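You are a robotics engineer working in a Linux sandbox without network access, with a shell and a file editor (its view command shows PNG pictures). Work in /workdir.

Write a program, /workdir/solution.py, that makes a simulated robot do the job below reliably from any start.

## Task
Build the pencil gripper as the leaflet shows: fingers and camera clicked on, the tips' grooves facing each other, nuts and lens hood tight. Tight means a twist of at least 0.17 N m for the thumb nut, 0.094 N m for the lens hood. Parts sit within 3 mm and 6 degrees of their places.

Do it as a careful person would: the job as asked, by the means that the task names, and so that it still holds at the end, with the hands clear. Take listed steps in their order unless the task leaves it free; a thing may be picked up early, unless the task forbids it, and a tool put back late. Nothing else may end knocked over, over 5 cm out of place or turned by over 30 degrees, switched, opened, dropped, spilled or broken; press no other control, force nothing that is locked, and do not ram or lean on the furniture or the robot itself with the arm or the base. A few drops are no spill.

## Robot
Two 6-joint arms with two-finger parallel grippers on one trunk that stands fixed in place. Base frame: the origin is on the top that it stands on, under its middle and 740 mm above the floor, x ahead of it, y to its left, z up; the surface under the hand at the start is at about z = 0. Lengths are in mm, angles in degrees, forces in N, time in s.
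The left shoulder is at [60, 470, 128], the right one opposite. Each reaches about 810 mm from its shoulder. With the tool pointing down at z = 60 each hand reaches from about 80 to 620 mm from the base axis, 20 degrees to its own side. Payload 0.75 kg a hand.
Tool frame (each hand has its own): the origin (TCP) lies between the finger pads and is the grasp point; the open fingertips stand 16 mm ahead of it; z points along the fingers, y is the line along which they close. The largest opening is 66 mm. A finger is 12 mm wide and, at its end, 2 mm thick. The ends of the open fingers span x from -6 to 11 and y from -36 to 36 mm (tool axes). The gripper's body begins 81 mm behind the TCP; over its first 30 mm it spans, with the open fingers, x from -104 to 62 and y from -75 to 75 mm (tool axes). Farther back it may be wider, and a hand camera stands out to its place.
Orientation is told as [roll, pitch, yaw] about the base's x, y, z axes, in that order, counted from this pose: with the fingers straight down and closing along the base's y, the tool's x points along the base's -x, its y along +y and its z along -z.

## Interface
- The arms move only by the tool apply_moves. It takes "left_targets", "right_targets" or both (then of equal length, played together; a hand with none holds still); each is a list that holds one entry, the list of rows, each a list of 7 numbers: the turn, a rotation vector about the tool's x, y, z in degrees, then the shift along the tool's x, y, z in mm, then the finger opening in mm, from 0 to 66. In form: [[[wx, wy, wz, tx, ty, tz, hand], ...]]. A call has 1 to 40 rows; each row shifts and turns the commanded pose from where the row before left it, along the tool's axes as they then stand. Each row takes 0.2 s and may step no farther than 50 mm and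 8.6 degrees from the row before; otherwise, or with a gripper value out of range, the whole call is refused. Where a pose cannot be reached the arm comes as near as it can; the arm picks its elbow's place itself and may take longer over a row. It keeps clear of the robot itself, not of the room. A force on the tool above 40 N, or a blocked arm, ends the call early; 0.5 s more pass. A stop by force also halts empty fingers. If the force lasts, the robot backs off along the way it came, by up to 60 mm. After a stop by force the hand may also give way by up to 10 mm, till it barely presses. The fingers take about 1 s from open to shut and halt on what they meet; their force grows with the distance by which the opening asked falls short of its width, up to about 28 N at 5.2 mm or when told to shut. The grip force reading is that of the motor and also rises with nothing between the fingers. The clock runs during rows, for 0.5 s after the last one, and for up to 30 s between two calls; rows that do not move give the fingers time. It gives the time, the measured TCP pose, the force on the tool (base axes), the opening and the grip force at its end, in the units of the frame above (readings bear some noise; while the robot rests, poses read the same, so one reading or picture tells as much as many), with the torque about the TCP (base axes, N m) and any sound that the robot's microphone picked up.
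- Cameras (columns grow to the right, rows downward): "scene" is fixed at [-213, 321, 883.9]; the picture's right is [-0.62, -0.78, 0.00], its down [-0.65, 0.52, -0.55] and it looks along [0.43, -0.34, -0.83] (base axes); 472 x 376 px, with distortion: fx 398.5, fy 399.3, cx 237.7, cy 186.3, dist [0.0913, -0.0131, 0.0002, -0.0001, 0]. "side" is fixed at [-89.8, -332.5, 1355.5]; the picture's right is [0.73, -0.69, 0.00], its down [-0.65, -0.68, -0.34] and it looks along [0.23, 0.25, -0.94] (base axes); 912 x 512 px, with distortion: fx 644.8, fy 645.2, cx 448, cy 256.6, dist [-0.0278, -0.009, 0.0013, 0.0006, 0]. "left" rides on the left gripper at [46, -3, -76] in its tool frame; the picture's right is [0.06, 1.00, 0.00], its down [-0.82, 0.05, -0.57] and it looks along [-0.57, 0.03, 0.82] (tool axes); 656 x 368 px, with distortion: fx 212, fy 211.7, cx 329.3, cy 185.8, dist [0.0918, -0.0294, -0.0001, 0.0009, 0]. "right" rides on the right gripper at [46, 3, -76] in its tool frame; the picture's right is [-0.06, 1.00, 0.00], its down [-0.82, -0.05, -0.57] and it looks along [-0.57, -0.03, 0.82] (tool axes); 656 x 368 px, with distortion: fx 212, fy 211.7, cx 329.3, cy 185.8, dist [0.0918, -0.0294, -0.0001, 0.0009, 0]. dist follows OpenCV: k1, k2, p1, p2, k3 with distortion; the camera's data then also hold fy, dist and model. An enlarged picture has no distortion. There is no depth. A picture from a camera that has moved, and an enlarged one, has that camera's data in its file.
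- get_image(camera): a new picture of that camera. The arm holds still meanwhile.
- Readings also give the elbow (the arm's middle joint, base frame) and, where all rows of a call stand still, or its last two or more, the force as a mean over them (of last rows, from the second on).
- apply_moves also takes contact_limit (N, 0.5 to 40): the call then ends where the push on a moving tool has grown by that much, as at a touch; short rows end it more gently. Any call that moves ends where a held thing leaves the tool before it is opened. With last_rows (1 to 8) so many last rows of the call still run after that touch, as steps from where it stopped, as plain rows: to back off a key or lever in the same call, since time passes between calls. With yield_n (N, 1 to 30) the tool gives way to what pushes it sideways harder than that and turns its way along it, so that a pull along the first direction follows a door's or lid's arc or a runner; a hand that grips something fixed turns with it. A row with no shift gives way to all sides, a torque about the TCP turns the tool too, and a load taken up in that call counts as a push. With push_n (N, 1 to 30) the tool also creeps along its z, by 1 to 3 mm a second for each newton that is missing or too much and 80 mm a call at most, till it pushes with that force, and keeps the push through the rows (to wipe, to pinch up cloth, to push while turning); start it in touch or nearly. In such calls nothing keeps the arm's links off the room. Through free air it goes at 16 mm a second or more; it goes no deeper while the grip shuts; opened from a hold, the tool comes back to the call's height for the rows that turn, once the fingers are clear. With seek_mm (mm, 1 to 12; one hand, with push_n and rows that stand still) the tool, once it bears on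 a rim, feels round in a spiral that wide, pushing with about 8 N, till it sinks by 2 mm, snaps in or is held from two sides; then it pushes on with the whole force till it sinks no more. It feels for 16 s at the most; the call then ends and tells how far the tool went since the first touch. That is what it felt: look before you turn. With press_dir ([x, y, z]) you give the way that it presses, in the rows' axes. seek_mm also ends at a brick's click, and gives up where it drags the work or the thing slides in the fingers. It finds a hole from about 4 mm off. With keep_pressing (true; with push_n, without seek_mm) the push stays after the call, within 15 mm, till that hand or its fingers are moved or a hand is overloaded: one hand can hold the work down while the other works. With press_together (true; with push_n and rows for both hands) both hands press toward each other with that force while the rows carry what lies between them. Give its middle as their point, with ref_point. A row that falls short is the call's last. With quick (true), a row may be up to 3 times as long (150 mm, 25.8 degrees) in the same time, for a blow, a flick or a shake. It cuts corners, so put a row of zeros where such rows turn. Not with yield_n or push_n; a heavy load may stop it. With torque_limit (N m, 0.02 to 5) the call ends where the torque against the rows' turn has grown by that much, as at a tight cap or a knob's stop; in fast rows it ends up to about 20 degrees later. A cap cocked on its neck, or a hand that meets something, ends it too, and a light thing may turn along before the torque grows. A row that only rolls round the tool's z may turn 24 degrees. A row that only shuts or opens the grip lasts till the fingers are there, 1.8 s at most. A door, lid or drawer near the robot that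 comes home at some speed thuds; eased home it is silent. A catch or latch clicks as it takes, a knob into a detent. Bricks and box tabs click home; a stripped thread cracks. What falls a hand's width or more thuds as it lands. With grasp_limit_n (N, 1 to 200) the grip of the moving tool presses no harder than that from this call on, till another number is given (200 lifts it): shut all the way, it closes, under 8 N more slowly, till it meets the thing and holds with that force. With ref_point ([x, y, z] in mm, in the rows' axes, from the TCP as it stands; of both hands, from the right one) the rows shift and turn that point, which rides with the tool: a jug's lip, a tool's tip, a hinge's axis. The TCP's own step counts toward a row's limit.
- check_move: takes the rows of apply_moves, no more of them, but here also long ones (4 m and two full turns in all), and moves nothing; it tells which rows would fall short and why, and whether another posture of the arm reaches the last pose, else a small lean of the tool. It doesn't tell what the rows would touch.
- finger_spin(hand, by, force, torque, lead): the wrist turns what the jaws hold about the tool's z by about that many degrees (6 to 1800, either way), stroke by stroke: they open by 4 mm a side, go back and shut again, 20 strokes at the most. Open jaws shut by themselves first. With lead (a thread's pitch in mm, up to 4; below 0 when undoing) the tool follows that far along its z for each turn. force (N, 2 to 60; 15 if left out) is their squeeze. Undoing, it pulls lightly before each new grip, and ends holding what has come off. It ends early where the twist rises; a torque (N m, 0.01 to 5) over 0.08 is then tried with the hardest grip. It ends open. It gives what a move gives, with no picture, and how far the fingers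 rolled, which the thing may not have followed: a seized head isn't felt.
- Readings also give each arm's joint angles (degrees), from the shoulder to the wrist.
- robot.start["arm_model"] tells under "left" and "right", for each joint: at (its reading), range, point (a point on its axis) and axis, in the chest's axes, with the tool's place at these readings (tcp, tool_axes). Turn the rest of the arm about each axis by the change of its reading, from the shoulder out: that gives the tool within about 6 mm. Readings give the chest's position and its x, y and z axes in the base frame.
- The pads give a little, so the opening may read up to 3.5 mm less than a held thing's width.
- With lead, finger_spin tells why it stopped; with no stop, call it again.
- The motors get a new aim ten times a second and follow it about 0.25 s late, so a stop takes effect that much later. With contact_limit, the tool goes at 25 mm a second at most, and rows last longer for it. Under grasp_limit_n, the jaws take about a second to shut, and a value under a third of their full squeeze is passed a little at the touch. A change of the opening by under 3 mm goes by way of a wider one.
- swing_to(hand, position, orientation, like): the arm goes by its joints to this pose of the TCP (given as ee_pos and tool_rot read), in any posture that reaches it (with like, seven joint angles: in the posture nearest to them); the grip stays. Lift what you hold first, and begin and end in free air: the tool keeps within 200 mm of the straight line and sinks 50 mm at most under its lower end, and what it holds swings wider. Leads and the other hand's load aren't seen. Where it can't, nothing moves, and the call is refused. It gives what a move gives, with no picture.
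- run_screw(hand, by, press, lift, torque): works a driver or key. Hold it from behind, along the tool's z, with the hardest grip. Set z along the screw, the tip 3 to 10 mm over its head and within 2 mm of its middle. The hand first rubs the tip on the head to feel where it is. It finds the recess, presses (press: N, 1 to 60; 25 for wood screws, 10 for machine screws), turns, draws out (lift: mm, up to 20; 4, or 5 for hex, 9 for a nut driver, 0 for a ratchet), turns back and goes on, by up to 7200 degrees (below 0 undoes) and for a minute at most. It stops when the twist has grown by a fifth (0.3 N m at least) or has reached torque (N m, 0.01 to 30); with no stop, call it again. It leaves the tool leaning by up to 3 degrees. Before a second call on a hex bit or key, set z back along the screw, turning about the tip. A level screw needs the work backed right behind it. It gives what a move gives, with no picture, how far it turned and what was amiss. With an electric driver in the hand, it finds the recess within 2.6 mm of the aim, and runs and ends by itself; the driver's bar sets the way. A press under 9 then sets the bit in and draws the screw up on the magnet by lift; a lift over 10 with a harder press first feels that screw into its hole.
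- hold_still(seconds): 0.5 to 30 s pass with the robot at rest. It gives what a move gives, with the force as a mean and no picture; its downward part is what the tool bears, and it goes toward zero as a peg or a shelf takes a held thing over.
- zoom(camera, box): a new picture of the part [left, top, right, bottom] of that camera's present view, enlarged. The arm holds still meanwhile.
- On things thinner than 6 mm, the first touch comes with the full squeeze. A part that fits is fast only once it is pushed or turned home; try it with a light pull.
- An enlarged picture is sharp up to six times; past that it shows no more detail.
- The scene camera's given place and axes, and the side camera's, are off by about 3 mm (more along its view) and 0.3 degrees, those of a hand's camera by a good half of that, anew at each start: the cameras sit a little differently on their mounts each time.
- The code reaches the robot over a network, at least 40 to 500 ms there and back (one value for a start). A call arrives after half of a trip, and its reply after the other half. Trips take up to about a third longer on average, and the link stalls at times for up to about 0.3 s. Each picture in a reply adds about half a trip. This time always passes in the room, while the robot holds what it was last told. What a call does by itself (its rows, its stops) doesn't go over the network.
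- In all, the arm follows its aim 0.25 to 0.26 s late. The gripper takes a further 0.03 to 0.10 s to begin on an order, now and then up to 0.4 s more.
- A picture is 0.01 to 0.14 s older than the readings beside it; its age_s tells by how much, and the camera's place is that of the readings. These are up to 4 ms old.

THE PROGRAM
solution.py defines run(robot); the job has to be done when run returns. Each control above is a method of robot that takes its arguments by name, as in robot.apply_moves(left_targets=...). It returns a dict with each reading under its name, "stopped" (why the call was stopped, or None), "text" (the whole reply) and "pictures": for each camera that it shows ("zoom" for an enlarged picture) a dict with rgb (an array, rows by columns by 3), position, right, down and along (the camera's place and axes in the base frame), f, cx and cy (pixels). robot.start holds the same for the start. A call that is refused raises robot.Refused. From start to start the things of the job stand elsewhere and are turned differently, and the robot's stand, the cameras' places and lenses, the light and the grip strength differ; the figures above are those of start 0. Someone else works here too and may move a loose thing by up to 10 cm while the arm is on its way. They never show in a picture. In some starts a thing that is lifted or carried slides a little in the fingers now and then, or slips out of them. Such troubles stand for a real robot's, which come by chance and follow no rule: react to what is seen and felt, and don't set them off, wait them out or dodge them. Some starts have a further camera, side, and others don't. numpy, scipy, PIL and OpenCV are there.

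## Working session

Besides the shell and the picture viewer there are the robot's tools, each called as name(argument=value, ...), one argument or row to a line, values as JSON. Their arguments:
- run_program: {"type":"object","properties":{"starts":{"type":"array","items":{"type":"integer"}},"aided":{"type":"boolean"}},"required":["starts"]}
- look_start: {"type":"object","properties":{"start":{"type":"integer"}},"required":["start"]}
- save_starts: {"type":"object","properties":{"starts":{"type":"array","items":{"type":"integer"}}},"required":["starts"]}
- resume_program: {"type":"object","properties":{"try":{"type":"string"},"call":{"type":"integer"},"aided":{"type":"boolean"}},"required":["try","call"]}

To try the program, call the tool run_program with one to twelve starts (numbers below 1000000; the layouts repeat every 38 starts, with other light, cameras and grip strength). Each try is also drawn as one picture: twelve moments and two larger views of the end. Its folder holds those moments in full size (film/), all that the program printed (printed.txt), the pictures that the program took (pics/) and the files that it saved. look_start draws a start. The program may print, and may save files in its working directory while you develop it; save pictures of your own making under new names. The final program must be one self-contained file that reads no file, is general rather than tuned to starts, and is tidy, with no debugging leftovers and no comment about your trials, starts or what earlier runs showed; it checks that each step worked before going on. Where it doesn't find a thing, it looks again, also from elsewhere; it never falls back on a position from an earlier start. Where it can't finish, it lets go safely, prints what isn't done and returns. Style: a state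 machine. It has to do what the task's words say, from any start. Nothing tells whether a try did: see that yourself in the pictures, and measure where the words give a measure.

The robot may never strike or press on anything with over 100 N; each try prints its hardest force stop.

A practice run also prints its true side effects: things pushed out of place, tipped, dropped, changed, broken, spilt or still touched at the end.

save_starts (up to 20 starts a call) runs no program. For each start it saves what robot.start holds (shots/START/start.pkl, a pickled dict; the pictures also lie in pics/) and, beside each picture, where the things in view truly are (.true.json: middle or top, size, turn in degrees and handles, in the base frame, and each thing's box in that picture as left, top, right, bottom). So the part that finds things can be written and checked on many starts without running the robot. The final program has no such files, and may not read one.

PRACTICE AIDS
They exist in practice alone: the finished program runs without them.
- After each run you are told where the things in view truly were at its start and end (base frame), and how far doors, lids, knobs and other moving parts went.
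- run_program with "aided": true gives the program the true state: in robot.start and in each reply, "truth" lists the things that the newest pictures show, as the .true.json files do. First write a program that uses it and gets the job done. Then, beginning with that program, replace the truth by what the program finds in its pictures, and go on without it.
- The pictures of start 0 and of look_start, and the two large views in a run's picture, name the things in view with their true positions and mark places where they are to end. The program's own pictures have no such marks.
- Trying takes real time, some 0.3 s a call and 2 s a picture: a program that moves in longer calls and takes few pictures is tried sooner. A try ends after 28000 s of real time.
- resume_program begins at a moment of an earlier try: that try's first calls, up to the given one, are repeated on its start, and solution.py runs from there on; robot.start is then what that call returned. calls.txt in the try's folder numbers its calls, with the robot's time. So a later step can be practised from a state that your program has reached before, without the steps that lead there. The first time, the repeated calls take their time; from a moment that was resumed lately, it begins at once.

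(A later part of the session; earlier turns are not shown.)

```bash
cd /workdir/dev; cat p_sight.py; cat p_frames.py
```

```text
from p_parts import *

# ---------------------------------------------------------------- looking

LENS, SIGHT, STRIP = np.array([46.6, 0, -75.9]), unit(np.array([-0.155, 0, 1])), (1320, 351)
PROVED, FOUND, CLEAR, SURE = 0.35, 0.45, 0.58, 0.7


class Thing(Frame):
    """A frame with the shape of its kind; while it stands as it came, its rest belongs to that.
    A loose thing that doesn't lie on the table alone is propped."""

    def __init__(self, estimate, kind, parent, local, doubt):
        super().__init__(estimate, parent, local, doubt)
        self.kind, self.resting, self.held, self.propped = kind, False, False, False
        self.score, self.relief = 0.0, None

    def shape(self):
        return self.kind.shape + self.kind.rest.shape if self.resting else self.kind.shape

    def put_down(self, parent, local, doubt, propped=False):
        self.held, self.propped = False, propped
        self.put(parent, local, doubt)

    def corners(self):
        return carry(self.pose(), self.shape().corners())

    def middle(self):
        return carry(self.pose(), self.kind.centre)

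    def holds(self, point, margin):
        """Whether the point lies over or under the thing, or within the margin of that."""
        return cv2.pointPolygonTest(cv2.convexHull(self.corners()[:, :2].astype(np.float32)), tuple(point[:2]), True) > -margin


# Each tint's brightness (as a logarithm), redness and blueness against the table's colour: mean and scatter.
TINTS = {'table': ((-0.2, 0.0, 0.0), (0.45, 0.08, 0.08)), 'white': ((0.25, 0.05, -0.08), (0.3, 0.1, 0.1)),
         'black': ((-1.8, 0.06, -0.08), (0.55, 0.17, 0.17)), 'grey': ((-0.6, 0.03, -0.01), (0.7, 0.1, 0.1)),
         'metal': ((-0.2, 0.04, -0.03), (0.9, 0.1, 0.1)), 'brass': ((-0.6, 0.5, -1.0), (0.95, 0.26, 0.22)),
         'wood': ((-0.3, 0.4, -0.62), (0.7, 0.17, 0.15)), 'red': ((-0.7, 1.55, -0.85), (0.7, 0.4, 0.25)),
         'orange': ((-0.4, 1.07, -1.1), (0.6, 0.2, 0.2)), 'blue': ((-0.65, -0.45, 1.0), (0.8, 0.15, 0.35)),
         'mint': ((-0.1, -0.9, -0.06), (0.6, 0.35, 0.15)), 'green': ((-1.2, -0.5, -0.55), (0.8, 0.4, 0.25))}


def likeness(colours, tint):
    mean, scatter = TINTS[tint]
    return (1 / (1 + ((((colours - mean) / scatter) ** 2).sum(-1) / 5) ** 3)).astype(np.float32)


def trial_twists(picture, shape, T, doubt, step, period):
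    """Twists that cover the doubt of the pose as far as shifts within the picture don't, step pixels apart;
    also the twist for a shift of a pixel and how far such shifts may go."""
    corners = shape.corners()[::max(1, len(shape.corners()) // 40)]
    slopes = np.stack([edge_slopes(picture, T, corners, np.tile(way, (len(corners), 1))) for way in np.eye(2)], 1)
    mean = slopes.mean(0)
    shifts = mean @ doubt @ mean.T
    per_pixel = doubt @ mean.T @ np.linalg.inv(shifts)
    values, axes = np.linalg.eigh(doubt - per_pixel @ mean @ doubt)
    rest = axes * np.sqrt(np.maximum(values, 0))
    _, sizes, ways = np.linalg.svd((slopes - mean).reshape(-1, 6) @ rest / np.sqrt(len(corners)), full_matrices=False)
    twists = np.zeros((1, 6))
    for size, way in zip(sizes[:2], ways):
        twist = rest @ way
        far = min(2.5, (period or 360) * DEG / 2 / max(abs(twist[5]), 1e-9))
        count = min(int(far * size / step + 0.5), 18)
        twists = (twists[:, None] + np.linspace(-far, far, 2 * count + 1)[:, None] * twist * (count > 0)).reshape(-1, 6)
    return twists, per_pixel, 3 * np.sqrt(np.linalg.eigvalsh(shifts).max())


def locate(picture, shape, T, doubt, screen, period=360):
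    """The best fit of a shape that is expected at T before the camera."""
    middle = pose((shape.corners().min(0) + shape.corners().max(0)) / 2)
    centred, A = shape.placed(inv(middle)), adjoint(inv(middle))
    size = norm(centred.corners()).max() * picture.f / norm((T @ middle)[:3, 3])
    shrink = int(np.clip(size / 35, 1, 4))
    twists, per_pixel, radius = trial_twists(picture, centred, T @ middle, A @ doubt @ A.T, 1.5 * shrink + 1, period)
    starts = [T]
    if radius > 6 or len(twists) > 1:
        found = []
        for twist in twists:
            trial = twisted(T @ middle, twist)
            for score, shift, _ in slide(picture, centred, trial, min(radius + 4, 260), screen, shrink):
                moved = twisted(T @ middle, twist + per_pixel @ shift)
                wanted = picture.project(trial[:3, 3]) + shift
                moved = shifted_in_view(picture, moved, wanted - picture.project(moved[:3, 3]))
                found.append((score - 0.03 * (norm(shift) / (radius + 4)) ** 2, moved @ inv(middle)))
        starts = [start for _, start in sorted(found, key=lambda each: -each[0])[:3]] or starts
    spacing = np.clip(size / 25, 2.5, 6)
    fits = [refine(picture, shape, start, T, doubt, screen, 3 + 2 * shrink, spacing) for start in starts]
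    return max(fits, key=lambda fit: fit.quality)


class Eye:
    """A hand's camera: takes enlarged pictures of things and lets the estimate learn from them."""

    def __init__(self, cell, arm):
        self.cell, self.name, self.arm, self.frame = cell, arm.side, arm, arm.camera
        self.data = cell.link.robot.start['pictures'][arm.side]
        self.plain, self.table = Picture(self.data), None

    def place(self, picture):
        """The pose of the camera of a picture that was just taken."""
        return self.frame.pose() @ picture.turn

    def pixels(self, points):
        """Where points of the base frame lie in the plain picture, lens and all."""
        seen = carry(inv(self.frame.pose()), points)
        rays = np.clip(seen[:, :2] / np.maximum(seen[:, 2:], 5), -1.6, 1.6)
        k, r2 = self.data['dist'], (rays ** 2).sum(1, keepdims=True)
        return rays * (1 + k[0] * r2 + k[1] * r2 ** 2) * self.plain.f + self.plain.centre

    def take(self, box=None):
        """A picture of the box, or the plain one."""
        if box is None:
            data = self.cell.link.call('get_image', camera=self.name)['pictures'][self.name]
        else:
            data = self.cell.link.call('zoom', camera=self.name, box=[float(side) for side in box])['pictures']['zoom']
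        picture = Picture(data)
        read = self.arm.read_pose(self.arm.joints) @ self.arm.mount
        picture.turn = pose(turn=read[:3, :3].T @ picture.read[:3, :3])
        self.arm.age()
        return picture

    def aim(self, points, margin, most=5.0):
        """An enlarged picture that holds the points with a margin in mm."""
        pixels, size = self.pixels(points), self.plain.size
        pad = margin * self.plain.f / norm(points - self.frame.pose()[:3, 3]).min() + 3
        low, high = np.clip(pixels.min(0) - pad, 0, size), np.clip(pixels.max(0) + pad, 0, size)
        half = size / 2 * np.clip(((high - low) / size).max(), 1 / most, 1)
        if half[0] > 0.36 * size[0]:
            return self.take()
        middle = np.clip((low + high) / 2, half, size - half)
        return self.take([*(middle - half), *(middle + half)])

    def panorama(self):
        """One sharp picture of the whole strip that the hand's camera sees clear of the fingers."""
        (width, height), f = STRIP, 760.0
        along = SIGHT @ self.arm.mount[:3, :3]
        turn = rot(unit(np.cross((0, 0, 1), along)) * np.arccos(along[2]))
        rays = np.dstack([*np.meshgrid(np.arange(width) - width / 2 + 0.5, np.arange(height) - height / 2 + 0.5),
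                          np.full((height, width), f)]) @ turn.T
        total, weights = 0, 0
        for left in (20, 206, 392):
            tile = self.take([left, 0, left + 244, 137])
            pixels = tile.project(rays @ tile.turn[:3, :3])
            weight = np.exp(np.minimum(pixels, tile.size - pixels).min(-1, keepdims=True).clip(-300, 60) / 8)
            total, weights = total + weight * tile.sample(pixels, tile.rgb), weights + weight
        picture = Picture(dict(rgb=(total / weights).astype(np.uint8), f=f, cx=width / 2, cy=height / 2, position=np.zeros(3),
                               right=turn[:, 0], down=turn[:, 1], along=turn[:, 2]))
        picture.turn = pose(turn=turn)
        return picture

    def screen(self, picture, but=()):
        """All that may hide a thing in the picture, in the camera's axes."""
        seen_from = inv(self.place(picture))
        shapes = [both_fingers(FINGER_END + FINGER_ROOT, self.arm.width).placed(seen_from @ self.arm.pose())]
        for thing in self.cell.things:
            centre = carry(seen_from @ thing.pose(), thing.kind.centre)
            if thing not in but and centre[2] > 10 and picture.inside(picture.project(centre), -1.5 * thing.kind.radius * picture.f / centre[2]):
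                shapes.append(thing.shape().placed(seen_from @ thing.pose()))
        return sum(shapes)

    def floor(self, picture, frame, centre, radius):
        """The least doubt of one sight, as the shapes are only known so well; most of it lies along the view."""
        ray = (inv(frame.pose()) @ self.frame.pose())[:3, 3] - centre
        doubt = spread(0.06 + 0.3 * norm(ray) / picture.f, 15 / radius)
        doubt[:3, :3] += np.outer(ray, ray) * (0.3 / radius) ** 2
        return adjoint(pose(centre)) @ doubt @ adjoint(pose(centre)).T

    def fit(self, picture, thing, turn=SAME, looser=0.0):
        T = inv(self.place(picture)) @ thing.pose() @ turn
        doubt = self.cell.estimate.doubt(self.frame, thing) + self.floor(picture, thing, thing.kind.centre, thing.kind.radius)
        A = adjoint(inv(turn))
        return locate(picture, thing.shape(), T, A @ (doubt + looser) @ A.T, self.screen(picture, [thing]), thing.kind.period)

    def refit(self, picture, thing, guesses, wild_guesses=()):
        """The fit where the thing is expected, unless a guess (turn, doubt) fits clearly better; then the thing is
        turned and loosened to that. The wild guesses are tried only while no fit is clear."""
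        best, choice = self.fit(picture, thing), None
        for rank, guess in enumerate([*guesses, *wild_guesses]):
            if rank < len(guesses) or best.quality < CLEAR:
                fit = self.fit(picture, thing, *guess)
                if fit.quality > max(best.quality + 0.03, FOUND) and fit.worth > 1.15 * best.worth:
                    best, choice = fit, guess
        if choice:
            A = adjoint(inv(choice[0]))
            thing.local = thing.local @ choice[0]
            thing.loosen(A @ choice[1] @ A.T)
        return best

    def strays(self, picture, thing):
        """How far from where it is expected the thing shows."""
        return norm(carry(self.place(picture) @ self.fit(picture, thing).T, thing.kind.centre) - thing.middle())

    def accept(self, picture, frame, fit, centre, radius):
        floor = self.floor(picture, frame, centre, radius)
        self.cell.estimate.learn(self.frame, frame, picture.turn @ fit.T, fit.info, fit.pull, floor)

    def see(self, picture, thing, least=FOUND, fit=None):
        """Fits the thing to the picture and, if it shows there, learns from that."""
        fit = fit or self.fit(picture, thing)
        shown = fit.quality >= least and fit.length >= 80
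        if shown:
            self.accept(picture, thing, fit, thing.kind.centre, thing.kind.radius)
        return shown

    def colours(self, picture, rgb):
        """Brightness, redness and blueness of colours of the picture, against the table in it."""
        def against(values, table):
            shares = (values + 4.0) / (table + 4.0)
            (r, g, b), mean = np.moveaxis(shares, -1, 0), shares.mean(-1)
            return np.stack([np.log(mean), (r - g) / mean, (b - (r + g) / 2) / mean], -1)

        if picture.table is None:
            some = picture.rgb[::8, ::8].reshape(-1, 3)
            self.table = np.median(some, 0) if self.table is None else self.table
            bare = some[likeness(against(some, self.table), 'table') > 0.3]
            picture.table = np.median(bare, 0) if len(bare) > 0.1 * len(some) else self.table
        return against(rgb, picture.table)

    def rate(self, picture, shape, fit, screen, on_bare=True):
        """How well a fit bears out a thing: by its edges, by its tints, and by bare table round it."""
        seen = shape.placed(fit.T)
        corners = picture.project(seen.corners())
        step = max(2.0, np.ptp(corners, axis=0).max() / 30)
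        low, high = corners.min(0) - 3 * step, corners.max(0) + 3 * step
        grid = np.dstack(np.meshgrid(*(np.arange(a, b, step) for a, b in zip(low, high))))
        pixels = grid.reshape(-1, 2)
        depth, face = seen.cast(picture.rays(pixels))
        shown = picture.inside(pixels) & (screen.cast(picture.rays(pixels))[0] >= depth)
        body = (face >= 0).reshape(grid.shape[:2]).astype(np.uint8)
        around = (cv2.dilate(body, np.ones((7, 7))) > cv2.dilate(body, np.ones((3, 3)))).ravel() & shown
        colours = self.colours(picture, picture.sample(grid, picture.rgb).reshape(-1, 3))
        tints = sum(likeness(colours[shown & (face >= 0) & (seen.tints[face] == tint)], tint).sum() for tint in set(seen.tints))
        bare = likeness(colours[around], 'table').sum() / (around.sum() + 1) if on_bare else 1
        visible, needed = body.ravel()[shown].sum(), np.clip(50 / np.ptp(shape.corners(), axis=0).max(), 0.5, 0.9)
        return proof(picture, seen, screen) * min(1, 1.3 * tints / (visible + 1)) * min(1, 0.3 + bare) * min(1, visible / (body.sum() + 1) / needed) ** 2

    def in_view(self, picture, thing):
        """The share of the thing that lies within the picture and before all else."""
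        points = carry(inv(self.place(picture)) @ thing.pose(), thing.kind.shape.corners())
        pixels = picture.project(points)
        shown = picture.inside(pixels)
        return (shown & (self.screen(picture, [thing]).cast(picture.rays(pixels))[0] > points[:, 2])).mean() if shown.any() else 0.0

    def recognise(self, picture, thing, fit=None):
        """Like see, for a loose thing, with its tints taken into account. Tells its score."""
        fit = fit or self.fit(picture, thing)
        score = self.rate(picture, thing.shape(), fit, self.screen(picture, [thing]), not thing.propped)
        if score > FOUND:
            thing.score = max(thing.score, score)
            self.accept(picture, thing, fit, thing.kind.centre, thing.kind.radius)
        return score

    def see_fingers(self):
        """The fingers' outline tells how the camera sits on the hand."""
        arm, picture = self.arm, self.take([200, 95, 456, 239])
        T = inv(self.place(picture)) @ arm.pose()
        fit = locate(picture, both_fingers(FINGER_END, arm.width), T, self.cell.estimate.doubt(self.frame, arm.tool) + spread(0.1, 0.05),
                     both_fingers(FINGER_ROOT, arm.width).placed(T))
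        if fit.quality > 0.4:
            self.accept(picture, arm.tool, fit, np.zeros(3), 100)


def on_table(T, shift, turn):
    """The doubt of a thing on the table; how one that has tipped over rests is less sure."""
    tipped = lean_of(T) > 1
    return spread([shift, shift, 0.05 + tipped], [0.05 + 3 * tipped, 0.05 + 3 * tipped, turn], pose(turn=T[:3, :3].T))


def in_hand(part, shift, turn):
    """The doubt of a part that may have slid and turned between the finger pads."""
    return spread(np.array([1, 0.2, 1]) * shift, np.array([0.25, 1, 0.25]) * turn, inv(part.local) @ PADS)


def about(axes, turn):
    """The same turn, made about these axes."""
    return axes @ turn @ inv(axes)
from p_geom import *

# ---------------------------------------------------------------- what is known of all poses

class Estimate:
    """One Kalman filter over the errors of all frames: arms, cameras and things."""

    def __init__(self):
        self.frames, self.cov = [], np.zeros((0, 0))

    def add(self, frame):
        self.frames.append(frame)
        self.cov = np.pad(self.cov, (0, 6))
        return slice(len(self.cov) - 6, len(self.cov))

    def slopes(self, viewer, frame):
        return adjoint(inv(frame.pose())) @ (frame.motion() - viewer.motion())

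    def doubt(self, viewer, frame):
        H = self.slopes(viewer, frame)
        return H @ self.cov @ H.T

    def learn(self, viewer, frame, seen, info, pull, floor):
        """Takes in that the frame was seen at this pose from the viewer. floor is the least doubt of such a sight."""
        H, total = self.slopes(viewer, frame), np.zeros(len(self.cov))
        for _ in range(3):
            H = self.slopes(viewer, frame)
            miss = twist_between(inv(viewer.pose()) @ frame.pose(), seen) + H @ total
            gain = self.cov @ H.T @ np.linalg.inv(np.eye(6) + info @ (H @ self.cov @ H.T + floor))
            step = gain @ (info @ miss + pull) - total
            for each in self.frames:
                each.correct(step[each.slot])
            total += step
        self.cov = self.cov - gain @ info @ H @ self.cov
        self.cov = (self.cov + self.cov.T) / 2


class Frame:
    """A pose in the axes of a parent frame."""

    def __init__(self, estimate, parent, local, doubt):
        self.estimate, self.slot = estimate, estimate.add(self)
        self.put(parent, local, doubt)

    def put(self, parent, local, doubt):
        self.parent, self.local = parent, local
        self.estimate.cov[self.slot] = self.estimate.cov[:, self.slot] = 0
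        self.loosen(doubt)

    def loosen(self, doubt):
        self.estimate.cov[self.slot, self.slot] += doubt

    def pose(self):
        return self.local if self.parent is None else self.parent.pose() @ self.local

    def own_motion(self):
        return adjoint(self.pose())

    def motion(self):
        """The twist in the base axes that each error of the estimate gives this frame."""
        G = np.zeros((6, len(self.estimate.cov))) if self.parent is None else self.parent.motion()
        G[:, self.slot] += self.own_motion()
        return G

    def correct(self, twist):
        self.local = twisted(self.local, twist)
```

```bash
cd /workdir/dev; cat p_plan.py; cat p_parts.py | sed -n 95,188p
```

```text
from p_find import *

# ---------------------------------------------------------------- planning

def lattice(low, high, step):
    axes = [np.linspace(a, b, int(np.ceil((b - a) / step)) + 1) for a, b in zip(low, high)]
    return np.stack(np.meshgrid(*axes, indexing='ij'), -1).reshape(-1, len(axes))


def finger_points():
    levels = np.array([(-70, -22, 27, 4, 32), (-52, -26, 31, 4, 34), (-44, -23, 28.5, 4, 34), (-38, -20, 24, 4, 32),
                       (-30, -17.5, 17.5, 4, 23), (16, -1.5, 8.7, 0, 1.7)])
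    points = []
    for z in np.r_[-70:-10:6, -10:17:2]:
        back, front, inner, outer = (np.interp(z, levels[:, 0], column) for column in levels.T[1:])
        points.append(lattice((back, inner, z), (front, outer, z), 5))
    return np.concatenate(points)


FINGER_POINTS = finger_points()
BODY_POINTS = np.concatenate([lattice(low, high, 7) for low, high in (
    ((-25, -77, -72), (25, 77, -72)), ((-110, -22, -94), (-25, 22, -94)), ((25, -22, -72), (62, 22, -72)),
    ((-115, -50, -135), (70, 50, -135)))])
HAND_ENDS = np.array([(x, side * y, z, 1) for side in (-1, 1) for x, y, z in (
    (3, 35, 16), (-26, 67, -52), (31, 67, -52), (-25, 77, -72), (25, 77, -72), (62, 22, -72))]).T


@functools.lru_cache
def hand_points(opening):
    one = FINGER_POINTS + (0, opening / 2, 0)
    return np.concatenate([one, one * (1, -1, 1), BODY_POINTS])


class Terrain:
    """The height of what stands on each square millimetre of the table, grown sideways by several margins."""
    CORNER, SIZE, MARGINS = Ground.CORNER, Ground.SIZE, (1, 4, 12)

    def __init__(self, things, unknown):
        height = np.kron(unknown, np.ones((Ground.STEP,) * 2)).astype(np.float32)
        for thing in things:
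            low, relief = self.relief(thing)
            first, last = np.clip([low - self.CORNER, low - self.CORNER + relief.shape], 0, self.SIZE)
            skip = first - (low - self.CORNER)
            patch = height[first[0]:last[0], first[1]:last[1]]
            np.maximum(patch, relief[skip[0]:skip[0] + patch.shape[0], skip[1]:skip[1] + patch.shape[1]], out=patch)
        self.maps = {m: cv2.dilate(height, round_kernel(2 * m + 1)) for m in self.MARGINS}

    @staticmethod
    def relief(thing):
        T = thing.pose()
        if thing.relief is None or abs((T - thing.relief[0])[:3] * (60, 60, 60, 1)).max() > 0.5:
            shape, far = thing.shape().placed(T), 1e5
            low, high = np.floor(shape.corners().min(0)[:2]), np.ceil(shape.corners().max(0)[:2])
            above = pose((*low, far)) @ np.diag([1.0, -1, -1, 1])
            depth = shape.placed(inv(above)).cast(lattice((0, 0), high - low, 1) * (1, -1) / far)[0]
            thing.relief = T, low.astype(int), np.maximum(far - depth, 0).reshape((high - low).astype(int) + 1)
        return thing.relief[1:]

    def gaps(self, points, margin):
        """How high the points are above what lies within the margin of them."""
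        x, y = ((points[:, k] + (0.5 - self.CORNER[k])).astype(int) for k in (0, 1))
        return points[:, 2] - self.maps[margin].take(x * self.SIZE[1] + y, mode='clip')

    def clearance(self, points, margin):
        return self.gaps(points, margin).min()

    def bears(self, kind, T, slack):
        """Whether a thing at T neither floats over what is there nor sinks into it."""
        corners = carry(T, kind.shape.corners())
        return self.clearance(corners, 12) < slack and np.percentile(self.gaps(corners, 1), 60) > -slack and corners[:, 2].min() > -slack


def comfortable(q, spare=0):
    """Within the joints' range, not at full stretch, nor with the upper arm leaning far back, where the room is unknown."""
    return ((q > JOINT_RANGE[0] + spare) & (q < JOINT_RANGE[1] - spare)).all(-1) & (q[..., 2] > 20) & (q[..., 1] > -14)


def strain(arm, T):
    """How ill a pose, or each of many, suits an arm; infinite where it lies beyond it.
    The robot keeps the hand well off the arm's own pedestal."""
    q, wrist = arm.solve(T), T[..., :3, 3] - HAND * T[..., :3, 2] - arm.shoulder[:3, 3]
    x, y, z = np.moveaxis((T @ HAND_ENDS)[..., :3, :], -2, 0)
    room = (np.hypot(x - arm.shoulder[0, 3], y - arm.shoulder[1, 3]) + 0.2 * np.maximum(0, z - 60)).min(-1)
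    cost = (np.maximum(0, norm(wrist) - 555) / 20 + np.maximum(0, 200 - norm(wrist[..., :2])) / 20
            + (np.maximum(0, 122 - room) / 6) ** 2 + 0.1 * (q[..., 5] / 170) ** 2)
    return np.where(comfortable(q, 3.5), cost, np.inf)


def joints_near(arm, T):
    """Joints that bring the tool's point to T's, with the hand leaning to or from the shoulder as far as that takes."""
    out = (T[:3, 3] - arm.shoulder[:3, 3]) * (1, 1, 0)
    across = unit(np.cross(out, (0, 0, 1))) * (1 if norm(out) > 380 else -1)
    for lean in range(0, 60, 2):
        q = arm.solve(pose(T[:3, 3], rot(across * lean * DEG) @ T[:3, :3]))
        if comfortable(q):
            return q
    return None


def raised(T, height):
    return pose((0, 0, height)) @ T


def upright_leg(arm, T, rise, up=np.array([0, 0, 1])):
    """Joint angles along the way straight up from T, without T itself."""
    leg = [joints_near(arm, pose(dz * up) @ T) for dz in np.linspace(0, rise, int(abs(rise) / 8) + 2)[1:]]
    if any(q is None for q in leg):
        raise Trouble('a pose is out of reach')
    return leg


def route(arm, goal, terrain, points, gap, slope):
    """Legs of joint angles that lead up, across and down to the joints of the goal. On the way across, the points
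    keep the gap to what lies under them and no more, as far as that slope allows, or else a steep one;
    high things are gone round."""
    start = arm.joints
    first, last = arm.pose_at(start), arm.pose_at(goal)
    way = last[:3, 3] - first[:3, 3]
    shares = np.linspace(0, 1, int(max(norm(way) / 15, abs(goal - start).max() / 6)) + 2)
    across = [arm.pose_at(start + t * (goal - start)) for t in shares]
    aside, inward = unit(np.cross(way, (0, 0, 1))), unit((arm.shoulder - last)[:3, 3] * (1, 1, 0))
    bulges = [np.zeros(3)] + [size * side for size in (50, 100) for side in (aside, -aside, inward)]
    for margin in Terrain.MARGINS[::-1]:
        options = []
        for bulge in bulges:
            poses = [pose(bulge * min(1, 3 * t, 3 - 3 * t)) @ T for t, T in zip(shares, across)]
            needs = np.array([T[2, 3] + gap - terrain.clearance(carry(T, points), margin) for T in poses])
            needs[[0, -1]] = np.maximum(needs[[0, -1]], (first[2, 3], last[2, 3]))
            along = np.r_[0, np.cumsum(norm(np.diff([T[:2, 3] for T in poses], axis=0)) + 1)]
            for steep, rise in itertools.product((0, 2), (0, 15, 40, 80)):
                heights = rise + (needs - (slope + steep) * np.maximum(abs(along[:, None] - along) - 20, 0)).max(1)
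                options.append(((steep, heights[1:] @ np.diff(along) + 200 * heights.max()),
                                [raised(T, height - T[2, 3]) for T, height in zip(poses, heights)]))
        for _, poses in sorted(options, key=lambda option: option[0]):
            level = list(itertools.takewhile(lambda q: q is not None, (joints_near(arm, T) for T in poses)))
            if len(level) == len(poses) and all(terrain.clearance(carry(arm.pose_at(q), points), margin) > gap - 4 for q in level):
                up, down = (upright_leg(arm, T, arm.pose_at(q)[2, 3] - T[2, 3]) for T, q in ((first, level[0]), (last, level[-1])))
                return [leg for leg in ([start, *up], level, [*down[::-1], goal]) if np.ptp(leg, axis=0).max() > 0.05]
    raise Trouble('no clear way was found')


def viewpoint(arm, spot, distance, terrain, yaw=0, lowest=0.0, oblique=0.0):
    """The tool's pose for a view of the spot that is as nearly so oblique as the arm can make it, if any."""
    options, points = [], hand_points(WIDEST)
    for lean, tilt in lattice((-42, -30), (42, 30), 6):
        T = at(yaw=yaw) @ pose(turn=rot((tilt * DEG, 0, 0))) @ DOWN @ pitched(lean)
        slant = np.arccos(-T[2, :3] @ SIGHT) / DEG
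        options.append((((slant - oblique) / 15) ** 2 + (tilt / 15) ** 2 + (lean / 100) ** 2, pose(spot - carry(T, LENS + distance * SIGHT)) @ T))
    least, best = np.inf, None
    for cost, T in sorted(options, key=lambda option: option[0]):
        if cost < least and T[2, 3] >= lowest:
            cost += strain(arm, T)
            if cost < least and terrain.clearance(carry(T, points), 12) > 25:
                least, best = cost, T
    return best


class Hold:
    """A way to hold a part: the tool's pose in the part's axes, the part's width there, and how ill it serves."""

    def __init__(self, tool, width, cost, rough=False):
        self.tool, self.width, self.cost, self.rough = tool, width, cost, rough
        self.straight = not rough and lean_of(tool) < 3 and tool[2, 2] < 0 and norm(carry(tool, (0, 0, 12))[:2]) < 2.5


def holds(kind):
    axes = {'x': at(yaw=90), 'y': SAME, 'z': pose(turn=rot((90 * DEG, 0, 0)))}
    fine, coarse = (*range(-170, -30, 10), -45, *range(-32, 33, 8), 45, *range(40, 181, 10)), range(-180, 180, 15)
    for rank, (*point, axis, width) in enumerate([*kind.grips, *kind.rough]):
        rough = rank >= len(kind.grips)
        for flip, pitch in itertools.product((0, 180) if kind.period == 360 or axis == 'z' else (0,), coarse if rough else fine):
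            ends = pose((0 if kind.threaded and not pitch else -3, 0, -11 - 3.5 * abs(np.sin(pitch * DEG))))
            yield Hold(pose(point) @ axes[axis] @ at(yaw=flip) @ DOWN @ pitched(pitch) @ ends, width, 3 if rough else 0.5 * rank, rough)


class Stance:
    """A hand at a part: how ill it serves, the turn of the part's symmetry that it uses, and the fingers' opening."""

    def __init__(self, cost, turn=SAME, opening=None):
        self.cost, self.turn, self.opening = cost, turn, opening


class Errand:
    """An arm takes a part and brings it to its seat, or to a spot on the table where it can be taken better.
    With no stance to put it down in, it is just laid aside."""

    def __init__(self, cost, arm, part, hold, take, spot, put):
        self.cost, self.arm, self.part, self.hold, self.take, self.spot, self.put = cost, arm, part, hold, take, spot, put

    def grasp_pose(self):
        return self.part.pose() @ self.take.turn @ self.hold.tool


# The gaps beside the part, the margins round the fingers, and how ill those serve.
PICKING = ((7, 12, 0), (5, 4, 0.4), (4, 1, 1.5), (2.5, 1, 3))
PLACING = ((4, 4, 0), (3, 1, 0.7), (1.5, 1, 2))
RELAY_COST = 3.0


class Planner:
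    """Finds the least ill ways to move a part, which may be in a hand already. Shunned tool poses cost more."""

    def __init__(self, cell, shunned, part, hold=None):
        self.arms, self.kind, self.shunned, self.part = cell.arms, part.kind, shunned, part
        self.terrain, self.holds = terrain_of(cell, part), [*holds(part.kind), *([hold] if hold else [])]
        self.tools = np.array([each.tool for each in self.holds])
        if hold:
            self.takes = {(arm, hold): Stance(0) for arm in self.arms if arm.tool is part.parent}
        else:
            self.takes = self.stances(part.pose(), part.kind.likes, 20, PICKING, keep_near=0.5)

    def stances(self, T, turns, rise, gaps, sink=0.0, keep_near=0.0):
        """For each arm and hold, the best way to have it on the part at T, and to rise from there.
        The finger ends may meet things over the last sink mm."""
        found, tools = {}, T @ np.array(turns)[:, None] @ self.tools
        turn, hold = np.nonzero((tools[..., 2, 2] < -0.6) & (abs(tools[..., 2, 1]) < (0.7 if self.part.propped else 0.25)))
        tools = tools[turn, hold]
        for arm in self.arms:
            costs = (lean_of(tools) / 20 + np.maximum(strain(arm, tools), strain(arm, raised(tools, rise)))
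                     + keep_near * (1 - nearness(raised(tools, 45), arm.pose()))
                     + sum(5 * nearness(tools, other) for who, other in self.shunned if who is arm))
            for i, (gap, margin, extra) in itertools.product(np.argsort(costs)[:np.isfinite(costs).sum()], gaps):
                key, opening = (arm, self.holds[hold[i]]), min(self.holds[hold[i]].width + 2 * gap, WIDEST)
                if key not in found or costs[i] + extra < found[key].cost:
                    if self.terrain.clearance(carry(tools[i], hand_points(opening)), margin) > 0.3 - sink:
                        found[key] = Stance(costs[i] + extra, turns[turn[i]], opening)
        return found

    def spots(self, room):
        """For one free place after the other, the ways in which the part can be laid there."""
        kind, upright = self.kind, any(hold.straight for _, hold in self.takes) and self.part.pose()[2, 2] > 0.9
        lays = [at()] * (kind is not BOARD) + [lay for lay in kind.lays if not upright and lay[2, 2] < 0.9]
        for place in free_places(self.terrain, 0.8 * kind.radius + room):
            spots = [at(*place, 0, yaw) @ at(*-carry(lay, kind.centre)[:2]) @ lay
                     for lay in lays for yaw in range(0, 360 if lean_of(lay) > 1 else kind.period or 1, 30)]
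            spots = [T for T in spots if self.terrain.clearance(carry(T, lattice(kind.low - 6, kind.high + 6, 12)) * (1, 1, 0), 12) >= 0]
            yield [(T, self.stances(T, kind.likes, 20, PICKING)) for T in spots]

    def best(self, *options):
        """The least ill errand. Each option tells, for an arm and a hold, the cost of the way on, its first spot and the stance there."""
        errands = [Errand(hold.cost + take.cost + ways[arm, hold][0], arm, self.part, hold, take, *ways[arm, hold][1:])
                   for ways in options for (arm, hold), take in self.takes.items() if (arm, hold) in ways]
        return min(errands, key=lambda errand: errand.cost, default=None)

    def to_seat(self, step, seat, detour):
        """The way to the seat, by spots on the table if need be; such a detour is worth so much."""
        direct = {(arm, hold): (put.cost + max(0, lean_of(hold.tool) - 34) / 2, None, put)
                  for (arm, hold), put in self.stances(seat, self.kind.turns, step.entry + 6, PLACING, step.sink).items()
                  if hold.straight or not (hold.rough or self.kind.threaded)}
        if not self.takes or not direct:
            return None
        enough = (RELAY_COST + 0.7 + min(way[0] for way in direct.values())
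                  + min(take.cost + hold.cost for (_, hold), take in self.takes.items()))
        at_once = {key: (cost + detour, *way) for key, (cost, *way) in direct.items()}
        relayed, known, more, none = {}, [], self.spots(0), (np.inf,)
            errand = self.best(at_once, relayed)
            if errand and errand.cost < enough + 0.4 * tried ** 2:
                break
            known += next(more, [])
            for spot, stances in 3 * known:
                rest = RELAY_COST + min((stance.cost + key[1].cost + min(direct.get(key, none)[0], relayed.get(key, none)[0])
                                         for key, stance in stances.items()), default=np.inf)
                for key, stance in stances.items():
                    if stance.cost + rest < relayed.get(key, none)[0]:
                        relayed[key] = stance.cost + rest, spot, stance
        return self.best(at_once, relayed) or self.best(dict.fromkeys(self.takes, (100, None, None)))

    def out_of_the_way(self):
        for spots in itertools.islice(self.spots(25), 6 * bool(self.takes)):
            errand = self.best(*({key: (put.cost - 3 * spot[2, 2], spot, put) for key, put in puts.items()} for spot, puts in spots))
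            if errand:
                return errand
        return None


def free_places(terrain, radius):
    """Places on the table with so much room round them, the handiest first."""
    taken, patch = [], np.concatenate([ring(disc(2 * share * radius), 0) for share in (0.2, 0.6, 1)])
    for place in sorted(lattice((90, -350), (440, 350), 25), key=lambda place: norm((place - (170, 0)) * (0.6, 1))):
        if terrain.clearance(patch + (*place, 0), 12) >= 0 and all(norm(place - other) > 30 for other in taken):
            taken.append(place)
            yield place


def nearness(A, B):
    """One for the same pose, fading as the two differ."""
    angle = np.arccos(np.clip(((A[..., :3, :3] * B[:3, :3]).sum((-2, -1)) - 1) / 2, -1, 1))
    return np.exp(-(norm(A[..., :3, 3] - B[:3, 3]) / 30) ** 2 - (angle / (20 * DEG)) ** 2)


def terrain_of(cell, without=None, known_only=False):
    things = [thing for thing in cell.things if thing is not without and not thing.held]
    return Terrain(things, cell.ground.height * (not known_only))

HOLDER = Kind('board holder', block(40.1, 56, -5, 7.65, 'wood', rounding=0.45), 180)
STAND = Kind('cover stand', block(70.1, 40.3, -12, 0, 'wood'), 180)
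PEDESTAL = Kind('pedestal', solid(prism(disc(222, sides=8) @ rot((0, 0, np.pi / 8))[:2, :2], 0, 12), 'black')
                + solid(prism(disc(150, sides=12), 12, 170), 'black'), 360)
POLE = Kind('pole', solid(prism(disc(116, sides=12), 0, 45), 'grey') + block(76, 76, 45, 85, 'black')
            + sum(block(56, 56, z, z + 100, 'black') for z in range(85, 585, 100)), 360)
BASE = Kind('base', base_shape(), 360)
BOARD = Kind('driver board', board_shape(), 180, [(0, 0, 17, 'y', 36), (3.6, 0, 17, 'y', 36)], [(0, 0, 13, 'z', 26)],
             [(1, 0, 0)], rest=HOLDER)
MOTOR = Kind('motor', motor_shape(), 90, [(0, 0, 19, 'y', 29.8)], [(0, 0, 28, 'z', 56)], [(1, 0, 0)])
RING = Kind('light ring', plate(0, 8, 'mint', [rect(76, 48.1)], 6.4), 180, [(0, 0, 7.4, 'y', 56)],
            [(x, 0, 7.4, 'y', 56) for x in (-35, 35)] + [(0, y, 7.4, 'y', 4) for y in (-26, 26)], flips=True)
SHELL = Kind('motor shell', plate(0, 24, 'black', [rect(76.1, 48.1)], 6.9), 180, [(0, 0, 15, 'y', 56)],
             [(x, 0, 18, 'y', 56) for x in (-35, 35)] + [(0, y, 12, 'z', 24) for y in (-24, 24)], [(1, 0, 0), (0, 1, 0)], True)
GUIDE = Kind('jaw guide', guide_shape(), 180, [(0, 0, 9, 'y', 56)],
             [(x, 0, 8, 'y', 56) for x in (-35, 35)] + [(0, y, 8, 'z', 16) for y in (-24, 24)], [(1, 0, 0), (0, 1, 0), (0, 0, 1)])
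PINION = Kind('pinion', pinion_shape(), 30, [(0, 0, 8, 'y', 26.8)], [], [(1, 0, 0)], True)
JAW = Kind('toothed jaw', jaw_shape(), 360, [(-16, 2.1, 21, 'y', 9), (-16, 2.1, 21, 'x', 12), (-16, -0.2, 21, 'x', 12)],
           [(10, 1, 4.95, 'z', 9.9), (10, 0, 7, 'y', 13.1)], [(0, 1, 0), (0, -1, 0.1)])
COVER = Kind('slotted cover', plate(0, 6, 'metal', [rect(57.8, 10.6, 0, y) for y in (-19.1, 19.1)] + [disc(16.75)], 6.8, 0.3),
             180, [(0, 0, 3.5, 'y', 56), (0, 0, 7.2, 'y', 56)], [(x, 0, 7.2, 'y', 56) for x in (-35, 35)], [(0, 0, -1)], True, STAND)
BEARING = Kind('ball bearing', tube(15.5, 7.15, 0, 9.5, 'metal', rounding=0.5) + tube(13.7, 9.65, 9.5, 9.55, 'red', foot=0)
               + tube(13.7, 9.65, -0.05, 0, 'red', top=0), 0, [(0, 0, 10, 'y', 15.5)], [(0, 0, 4.75, 'z', 9.6)], [(1, 0, 0)], True)
NUT = Kind('thumb nut', solid(prism(disc(13.7), 0, 12.15), 'brass') + tube(23.7, 6.6, 12.15, 24, 'brass'), 0,
           [(0, 0, 16, 'y', 23.7)], [(0, 0, 12, 'z', 24)], [(1, 0, 0), (0.93, 0, -0.38), (0, 0, 1)], tight=0.17)
FINGER = Kind('gripper finger', finger_shape(), 360,
              [(0, 10, 11, 'x', 18.75), (0, -8.95, 29, 'x', 8), (0, -8.95, 29, 'y', 12), (0, 0.5, 10, 'y', 34.7)],
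              [(0, 10, 8.35, 'z', 16.7)], [(0.98, -0.17, 0.07), (-0.98, -0.17, 0.07), (0, 1, 0), (0, -1, 0), (0, 0.85, 0.53)])
TIP = Kind('grooved tip', tip_shape(), 360, [(0, 0, 15, 'y', 18.3), (0, 0, 12, 'x', 14.6), (0, 0, 24, 'x', 14.7)],
           [(2, 0, 15, 'z', 30)], [(1, 0, 0), (-1, 0, 0), (0, 1, 0), (0, -1, 0)])
POST = Kind('camera post', block(18.75, 18.75, 0, 40, 'orange', rounding=1.05) + solid(tenon(8.95, 8.95, 0, 0, 40, 49, 1.45, 2.2), 'orange'),
            90, [(0, 0, 31, 'y', 18.75), (-3.5, 0, 34, 'y', 18.75)], [(0, 0, 24.5, 'z', 49)], [(1, 0, 0)])
CAMERA = Kind('camera', solid(prism(rect(28.05, 28.05, corner=4.25), 0, 23.9), 'grey', rounding=0.25)
              + solid(pin(11.45, 0, 23.9, 30.7, 0.9, 1.2), 'black'), 90, [(0, 0, 16, 'y', 28)], [(0, 0, 15.35, 'z', 30.7)],
              [(1, 0, 0), (0.6, 0, 0.8), (0, 0, 1)])
HOOD = Kind('lens hood', tube(21.8, 12.45, 0, 13.9, 'black'), 0, [(0, 0, 8.5, 'y', 21.8)], [(0, 0, 6.95, 'z', 13.9)],
            [(1, 0, 0)], True, tight=0.094)
PLATES, SLIDING = (RING, SHELL, GUIDE, COVER), (JAW, FINGER, TIP)


class Step:
    """A part's seat on the base. It first meets what takes it entry mm above that, and comes to bear bears mm above it.
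    What takes it is the part of step on, or the base. lead is the point of the part that has to be placed best,
    to within play mm. The finger ends may meet the assembly over the last sink mm.
    free is the doubt that a part's way to slide or turn adds, slack how far it may seem to be off its seat."""

    def __init__(self, kind, seat, entry, on=None, lead=(0, 0, 0), play=0.5, bears=0.0, sink=0.0, clicks=False):
        self.kind, self.seat, self.entry, self.on, self.lead = kind, seat, entry, on, np.array(lead, float)
        self.play, self.bears, self.sink, self.clicks = play, bears, sink, clicks
        self.hover, self.fastens = entry + 10 + 0.3 * kind.radius, clicks or kind.threaded
        slides, turns = kind in SLIDING, kind.period < 90
        self.free = spread((1.5 * slides, 0, 0), (0, 0, 6 * (kind is PINION)))
        self.slack = np.r_[7 if slides and kind is not TIP else 2.2, 2.2, 2.5, np.array([5.5, 5.5, 180 if turns else 5]) * DEG]


STEPS = [Step(BOARD, at(28, 0, 28), 7.7, play=0.3),
         Step(MOTOR, at(0, 0, 28), 4.8, play=0.4),
         Step(RING, at(0, 0, 28), 65.1, play=0.4),
         Step(SHELL, at(0, 0, 36), 57.1),
         Step(GUIDE, at(0, 0, 60), 33.1),
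         Step(PINION, at(0, 0, 65), 19, on=1),
         Step(JAW, at(0, 16.9, 65), 11, on=4, play=0.35),
         Step(JAW, at(0, -16.9, 65, 180), 11, on=4, play=0.35),
         Step(COVER, at(0, 0, 76), 23, bears=2.5, sink=2.5),
         Step(BEARING, at(0, 0, 75), 9, on=1, play=0.35, bears=3.5, sink=3.5),
         Step(NUT, at(-46, 0, 82), 11.1, bears=6),
         Step(NUT, at(46, 0, 82), 11.1, bears=6),
         Step(FINGER, at(-16, 9, 87), 12, on=6, lead=(0, 10, 0), bears=1, clicks=True),
         Step(FINGER, at(16, -9, 87, 180), 12, on=7, lead=(0, 10, 0), bears=1, clicks=True),
         Step(TIP, at(-16, 0, 123), 16, on=12),
         Step(TIP, at(16, 0, 123, 180), 16, on=13),
         Step(POST, at(0, 48.1, 28), 15.9),
         Step(CAMERA, at(0, 48.1, 68.6), 8.4, on=16, bears=1, clicks=True),
         Step(HOOD, at(0, 48.1, 92.5), 6.8, on=17, bears=3)]
KINDS = [BASE, *dict.fromkeys(step.kind for step in STEPS)]


# ---------------------------------------------------------------- the gripper

def finger_rings(levels):
    return [ring(rect(front - back, outer - inner, (front + back) / 2, (inner + outer) / 2), z)
            for z, back, front, inner, outer in levels]


FINGER_END = solid(finger_rings([(-30, -17.4, 17.55, 4.35, 22.35), (16, -1.37, 8.63, -0.1, 1.55)]), 'black', foot=0)
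FINGER_ROOT = solid(finger_rings([(-70, -22, 27, 4, 32), (-52, -26, 31, 4, 34), (-44, -23, 28.5, 4, 34),
                                  (-38, -20, 24, 4, 32), (-30, -17, 15, 4, 24)]), 'black', weight=0)
PADS = pose((3, 0, 12))


def both_fingers(shape, width):
    one = shape.placed(at(y=width / 2))
    return one + one.placed(np.diag([1.0, -1, 1, 1]))
```

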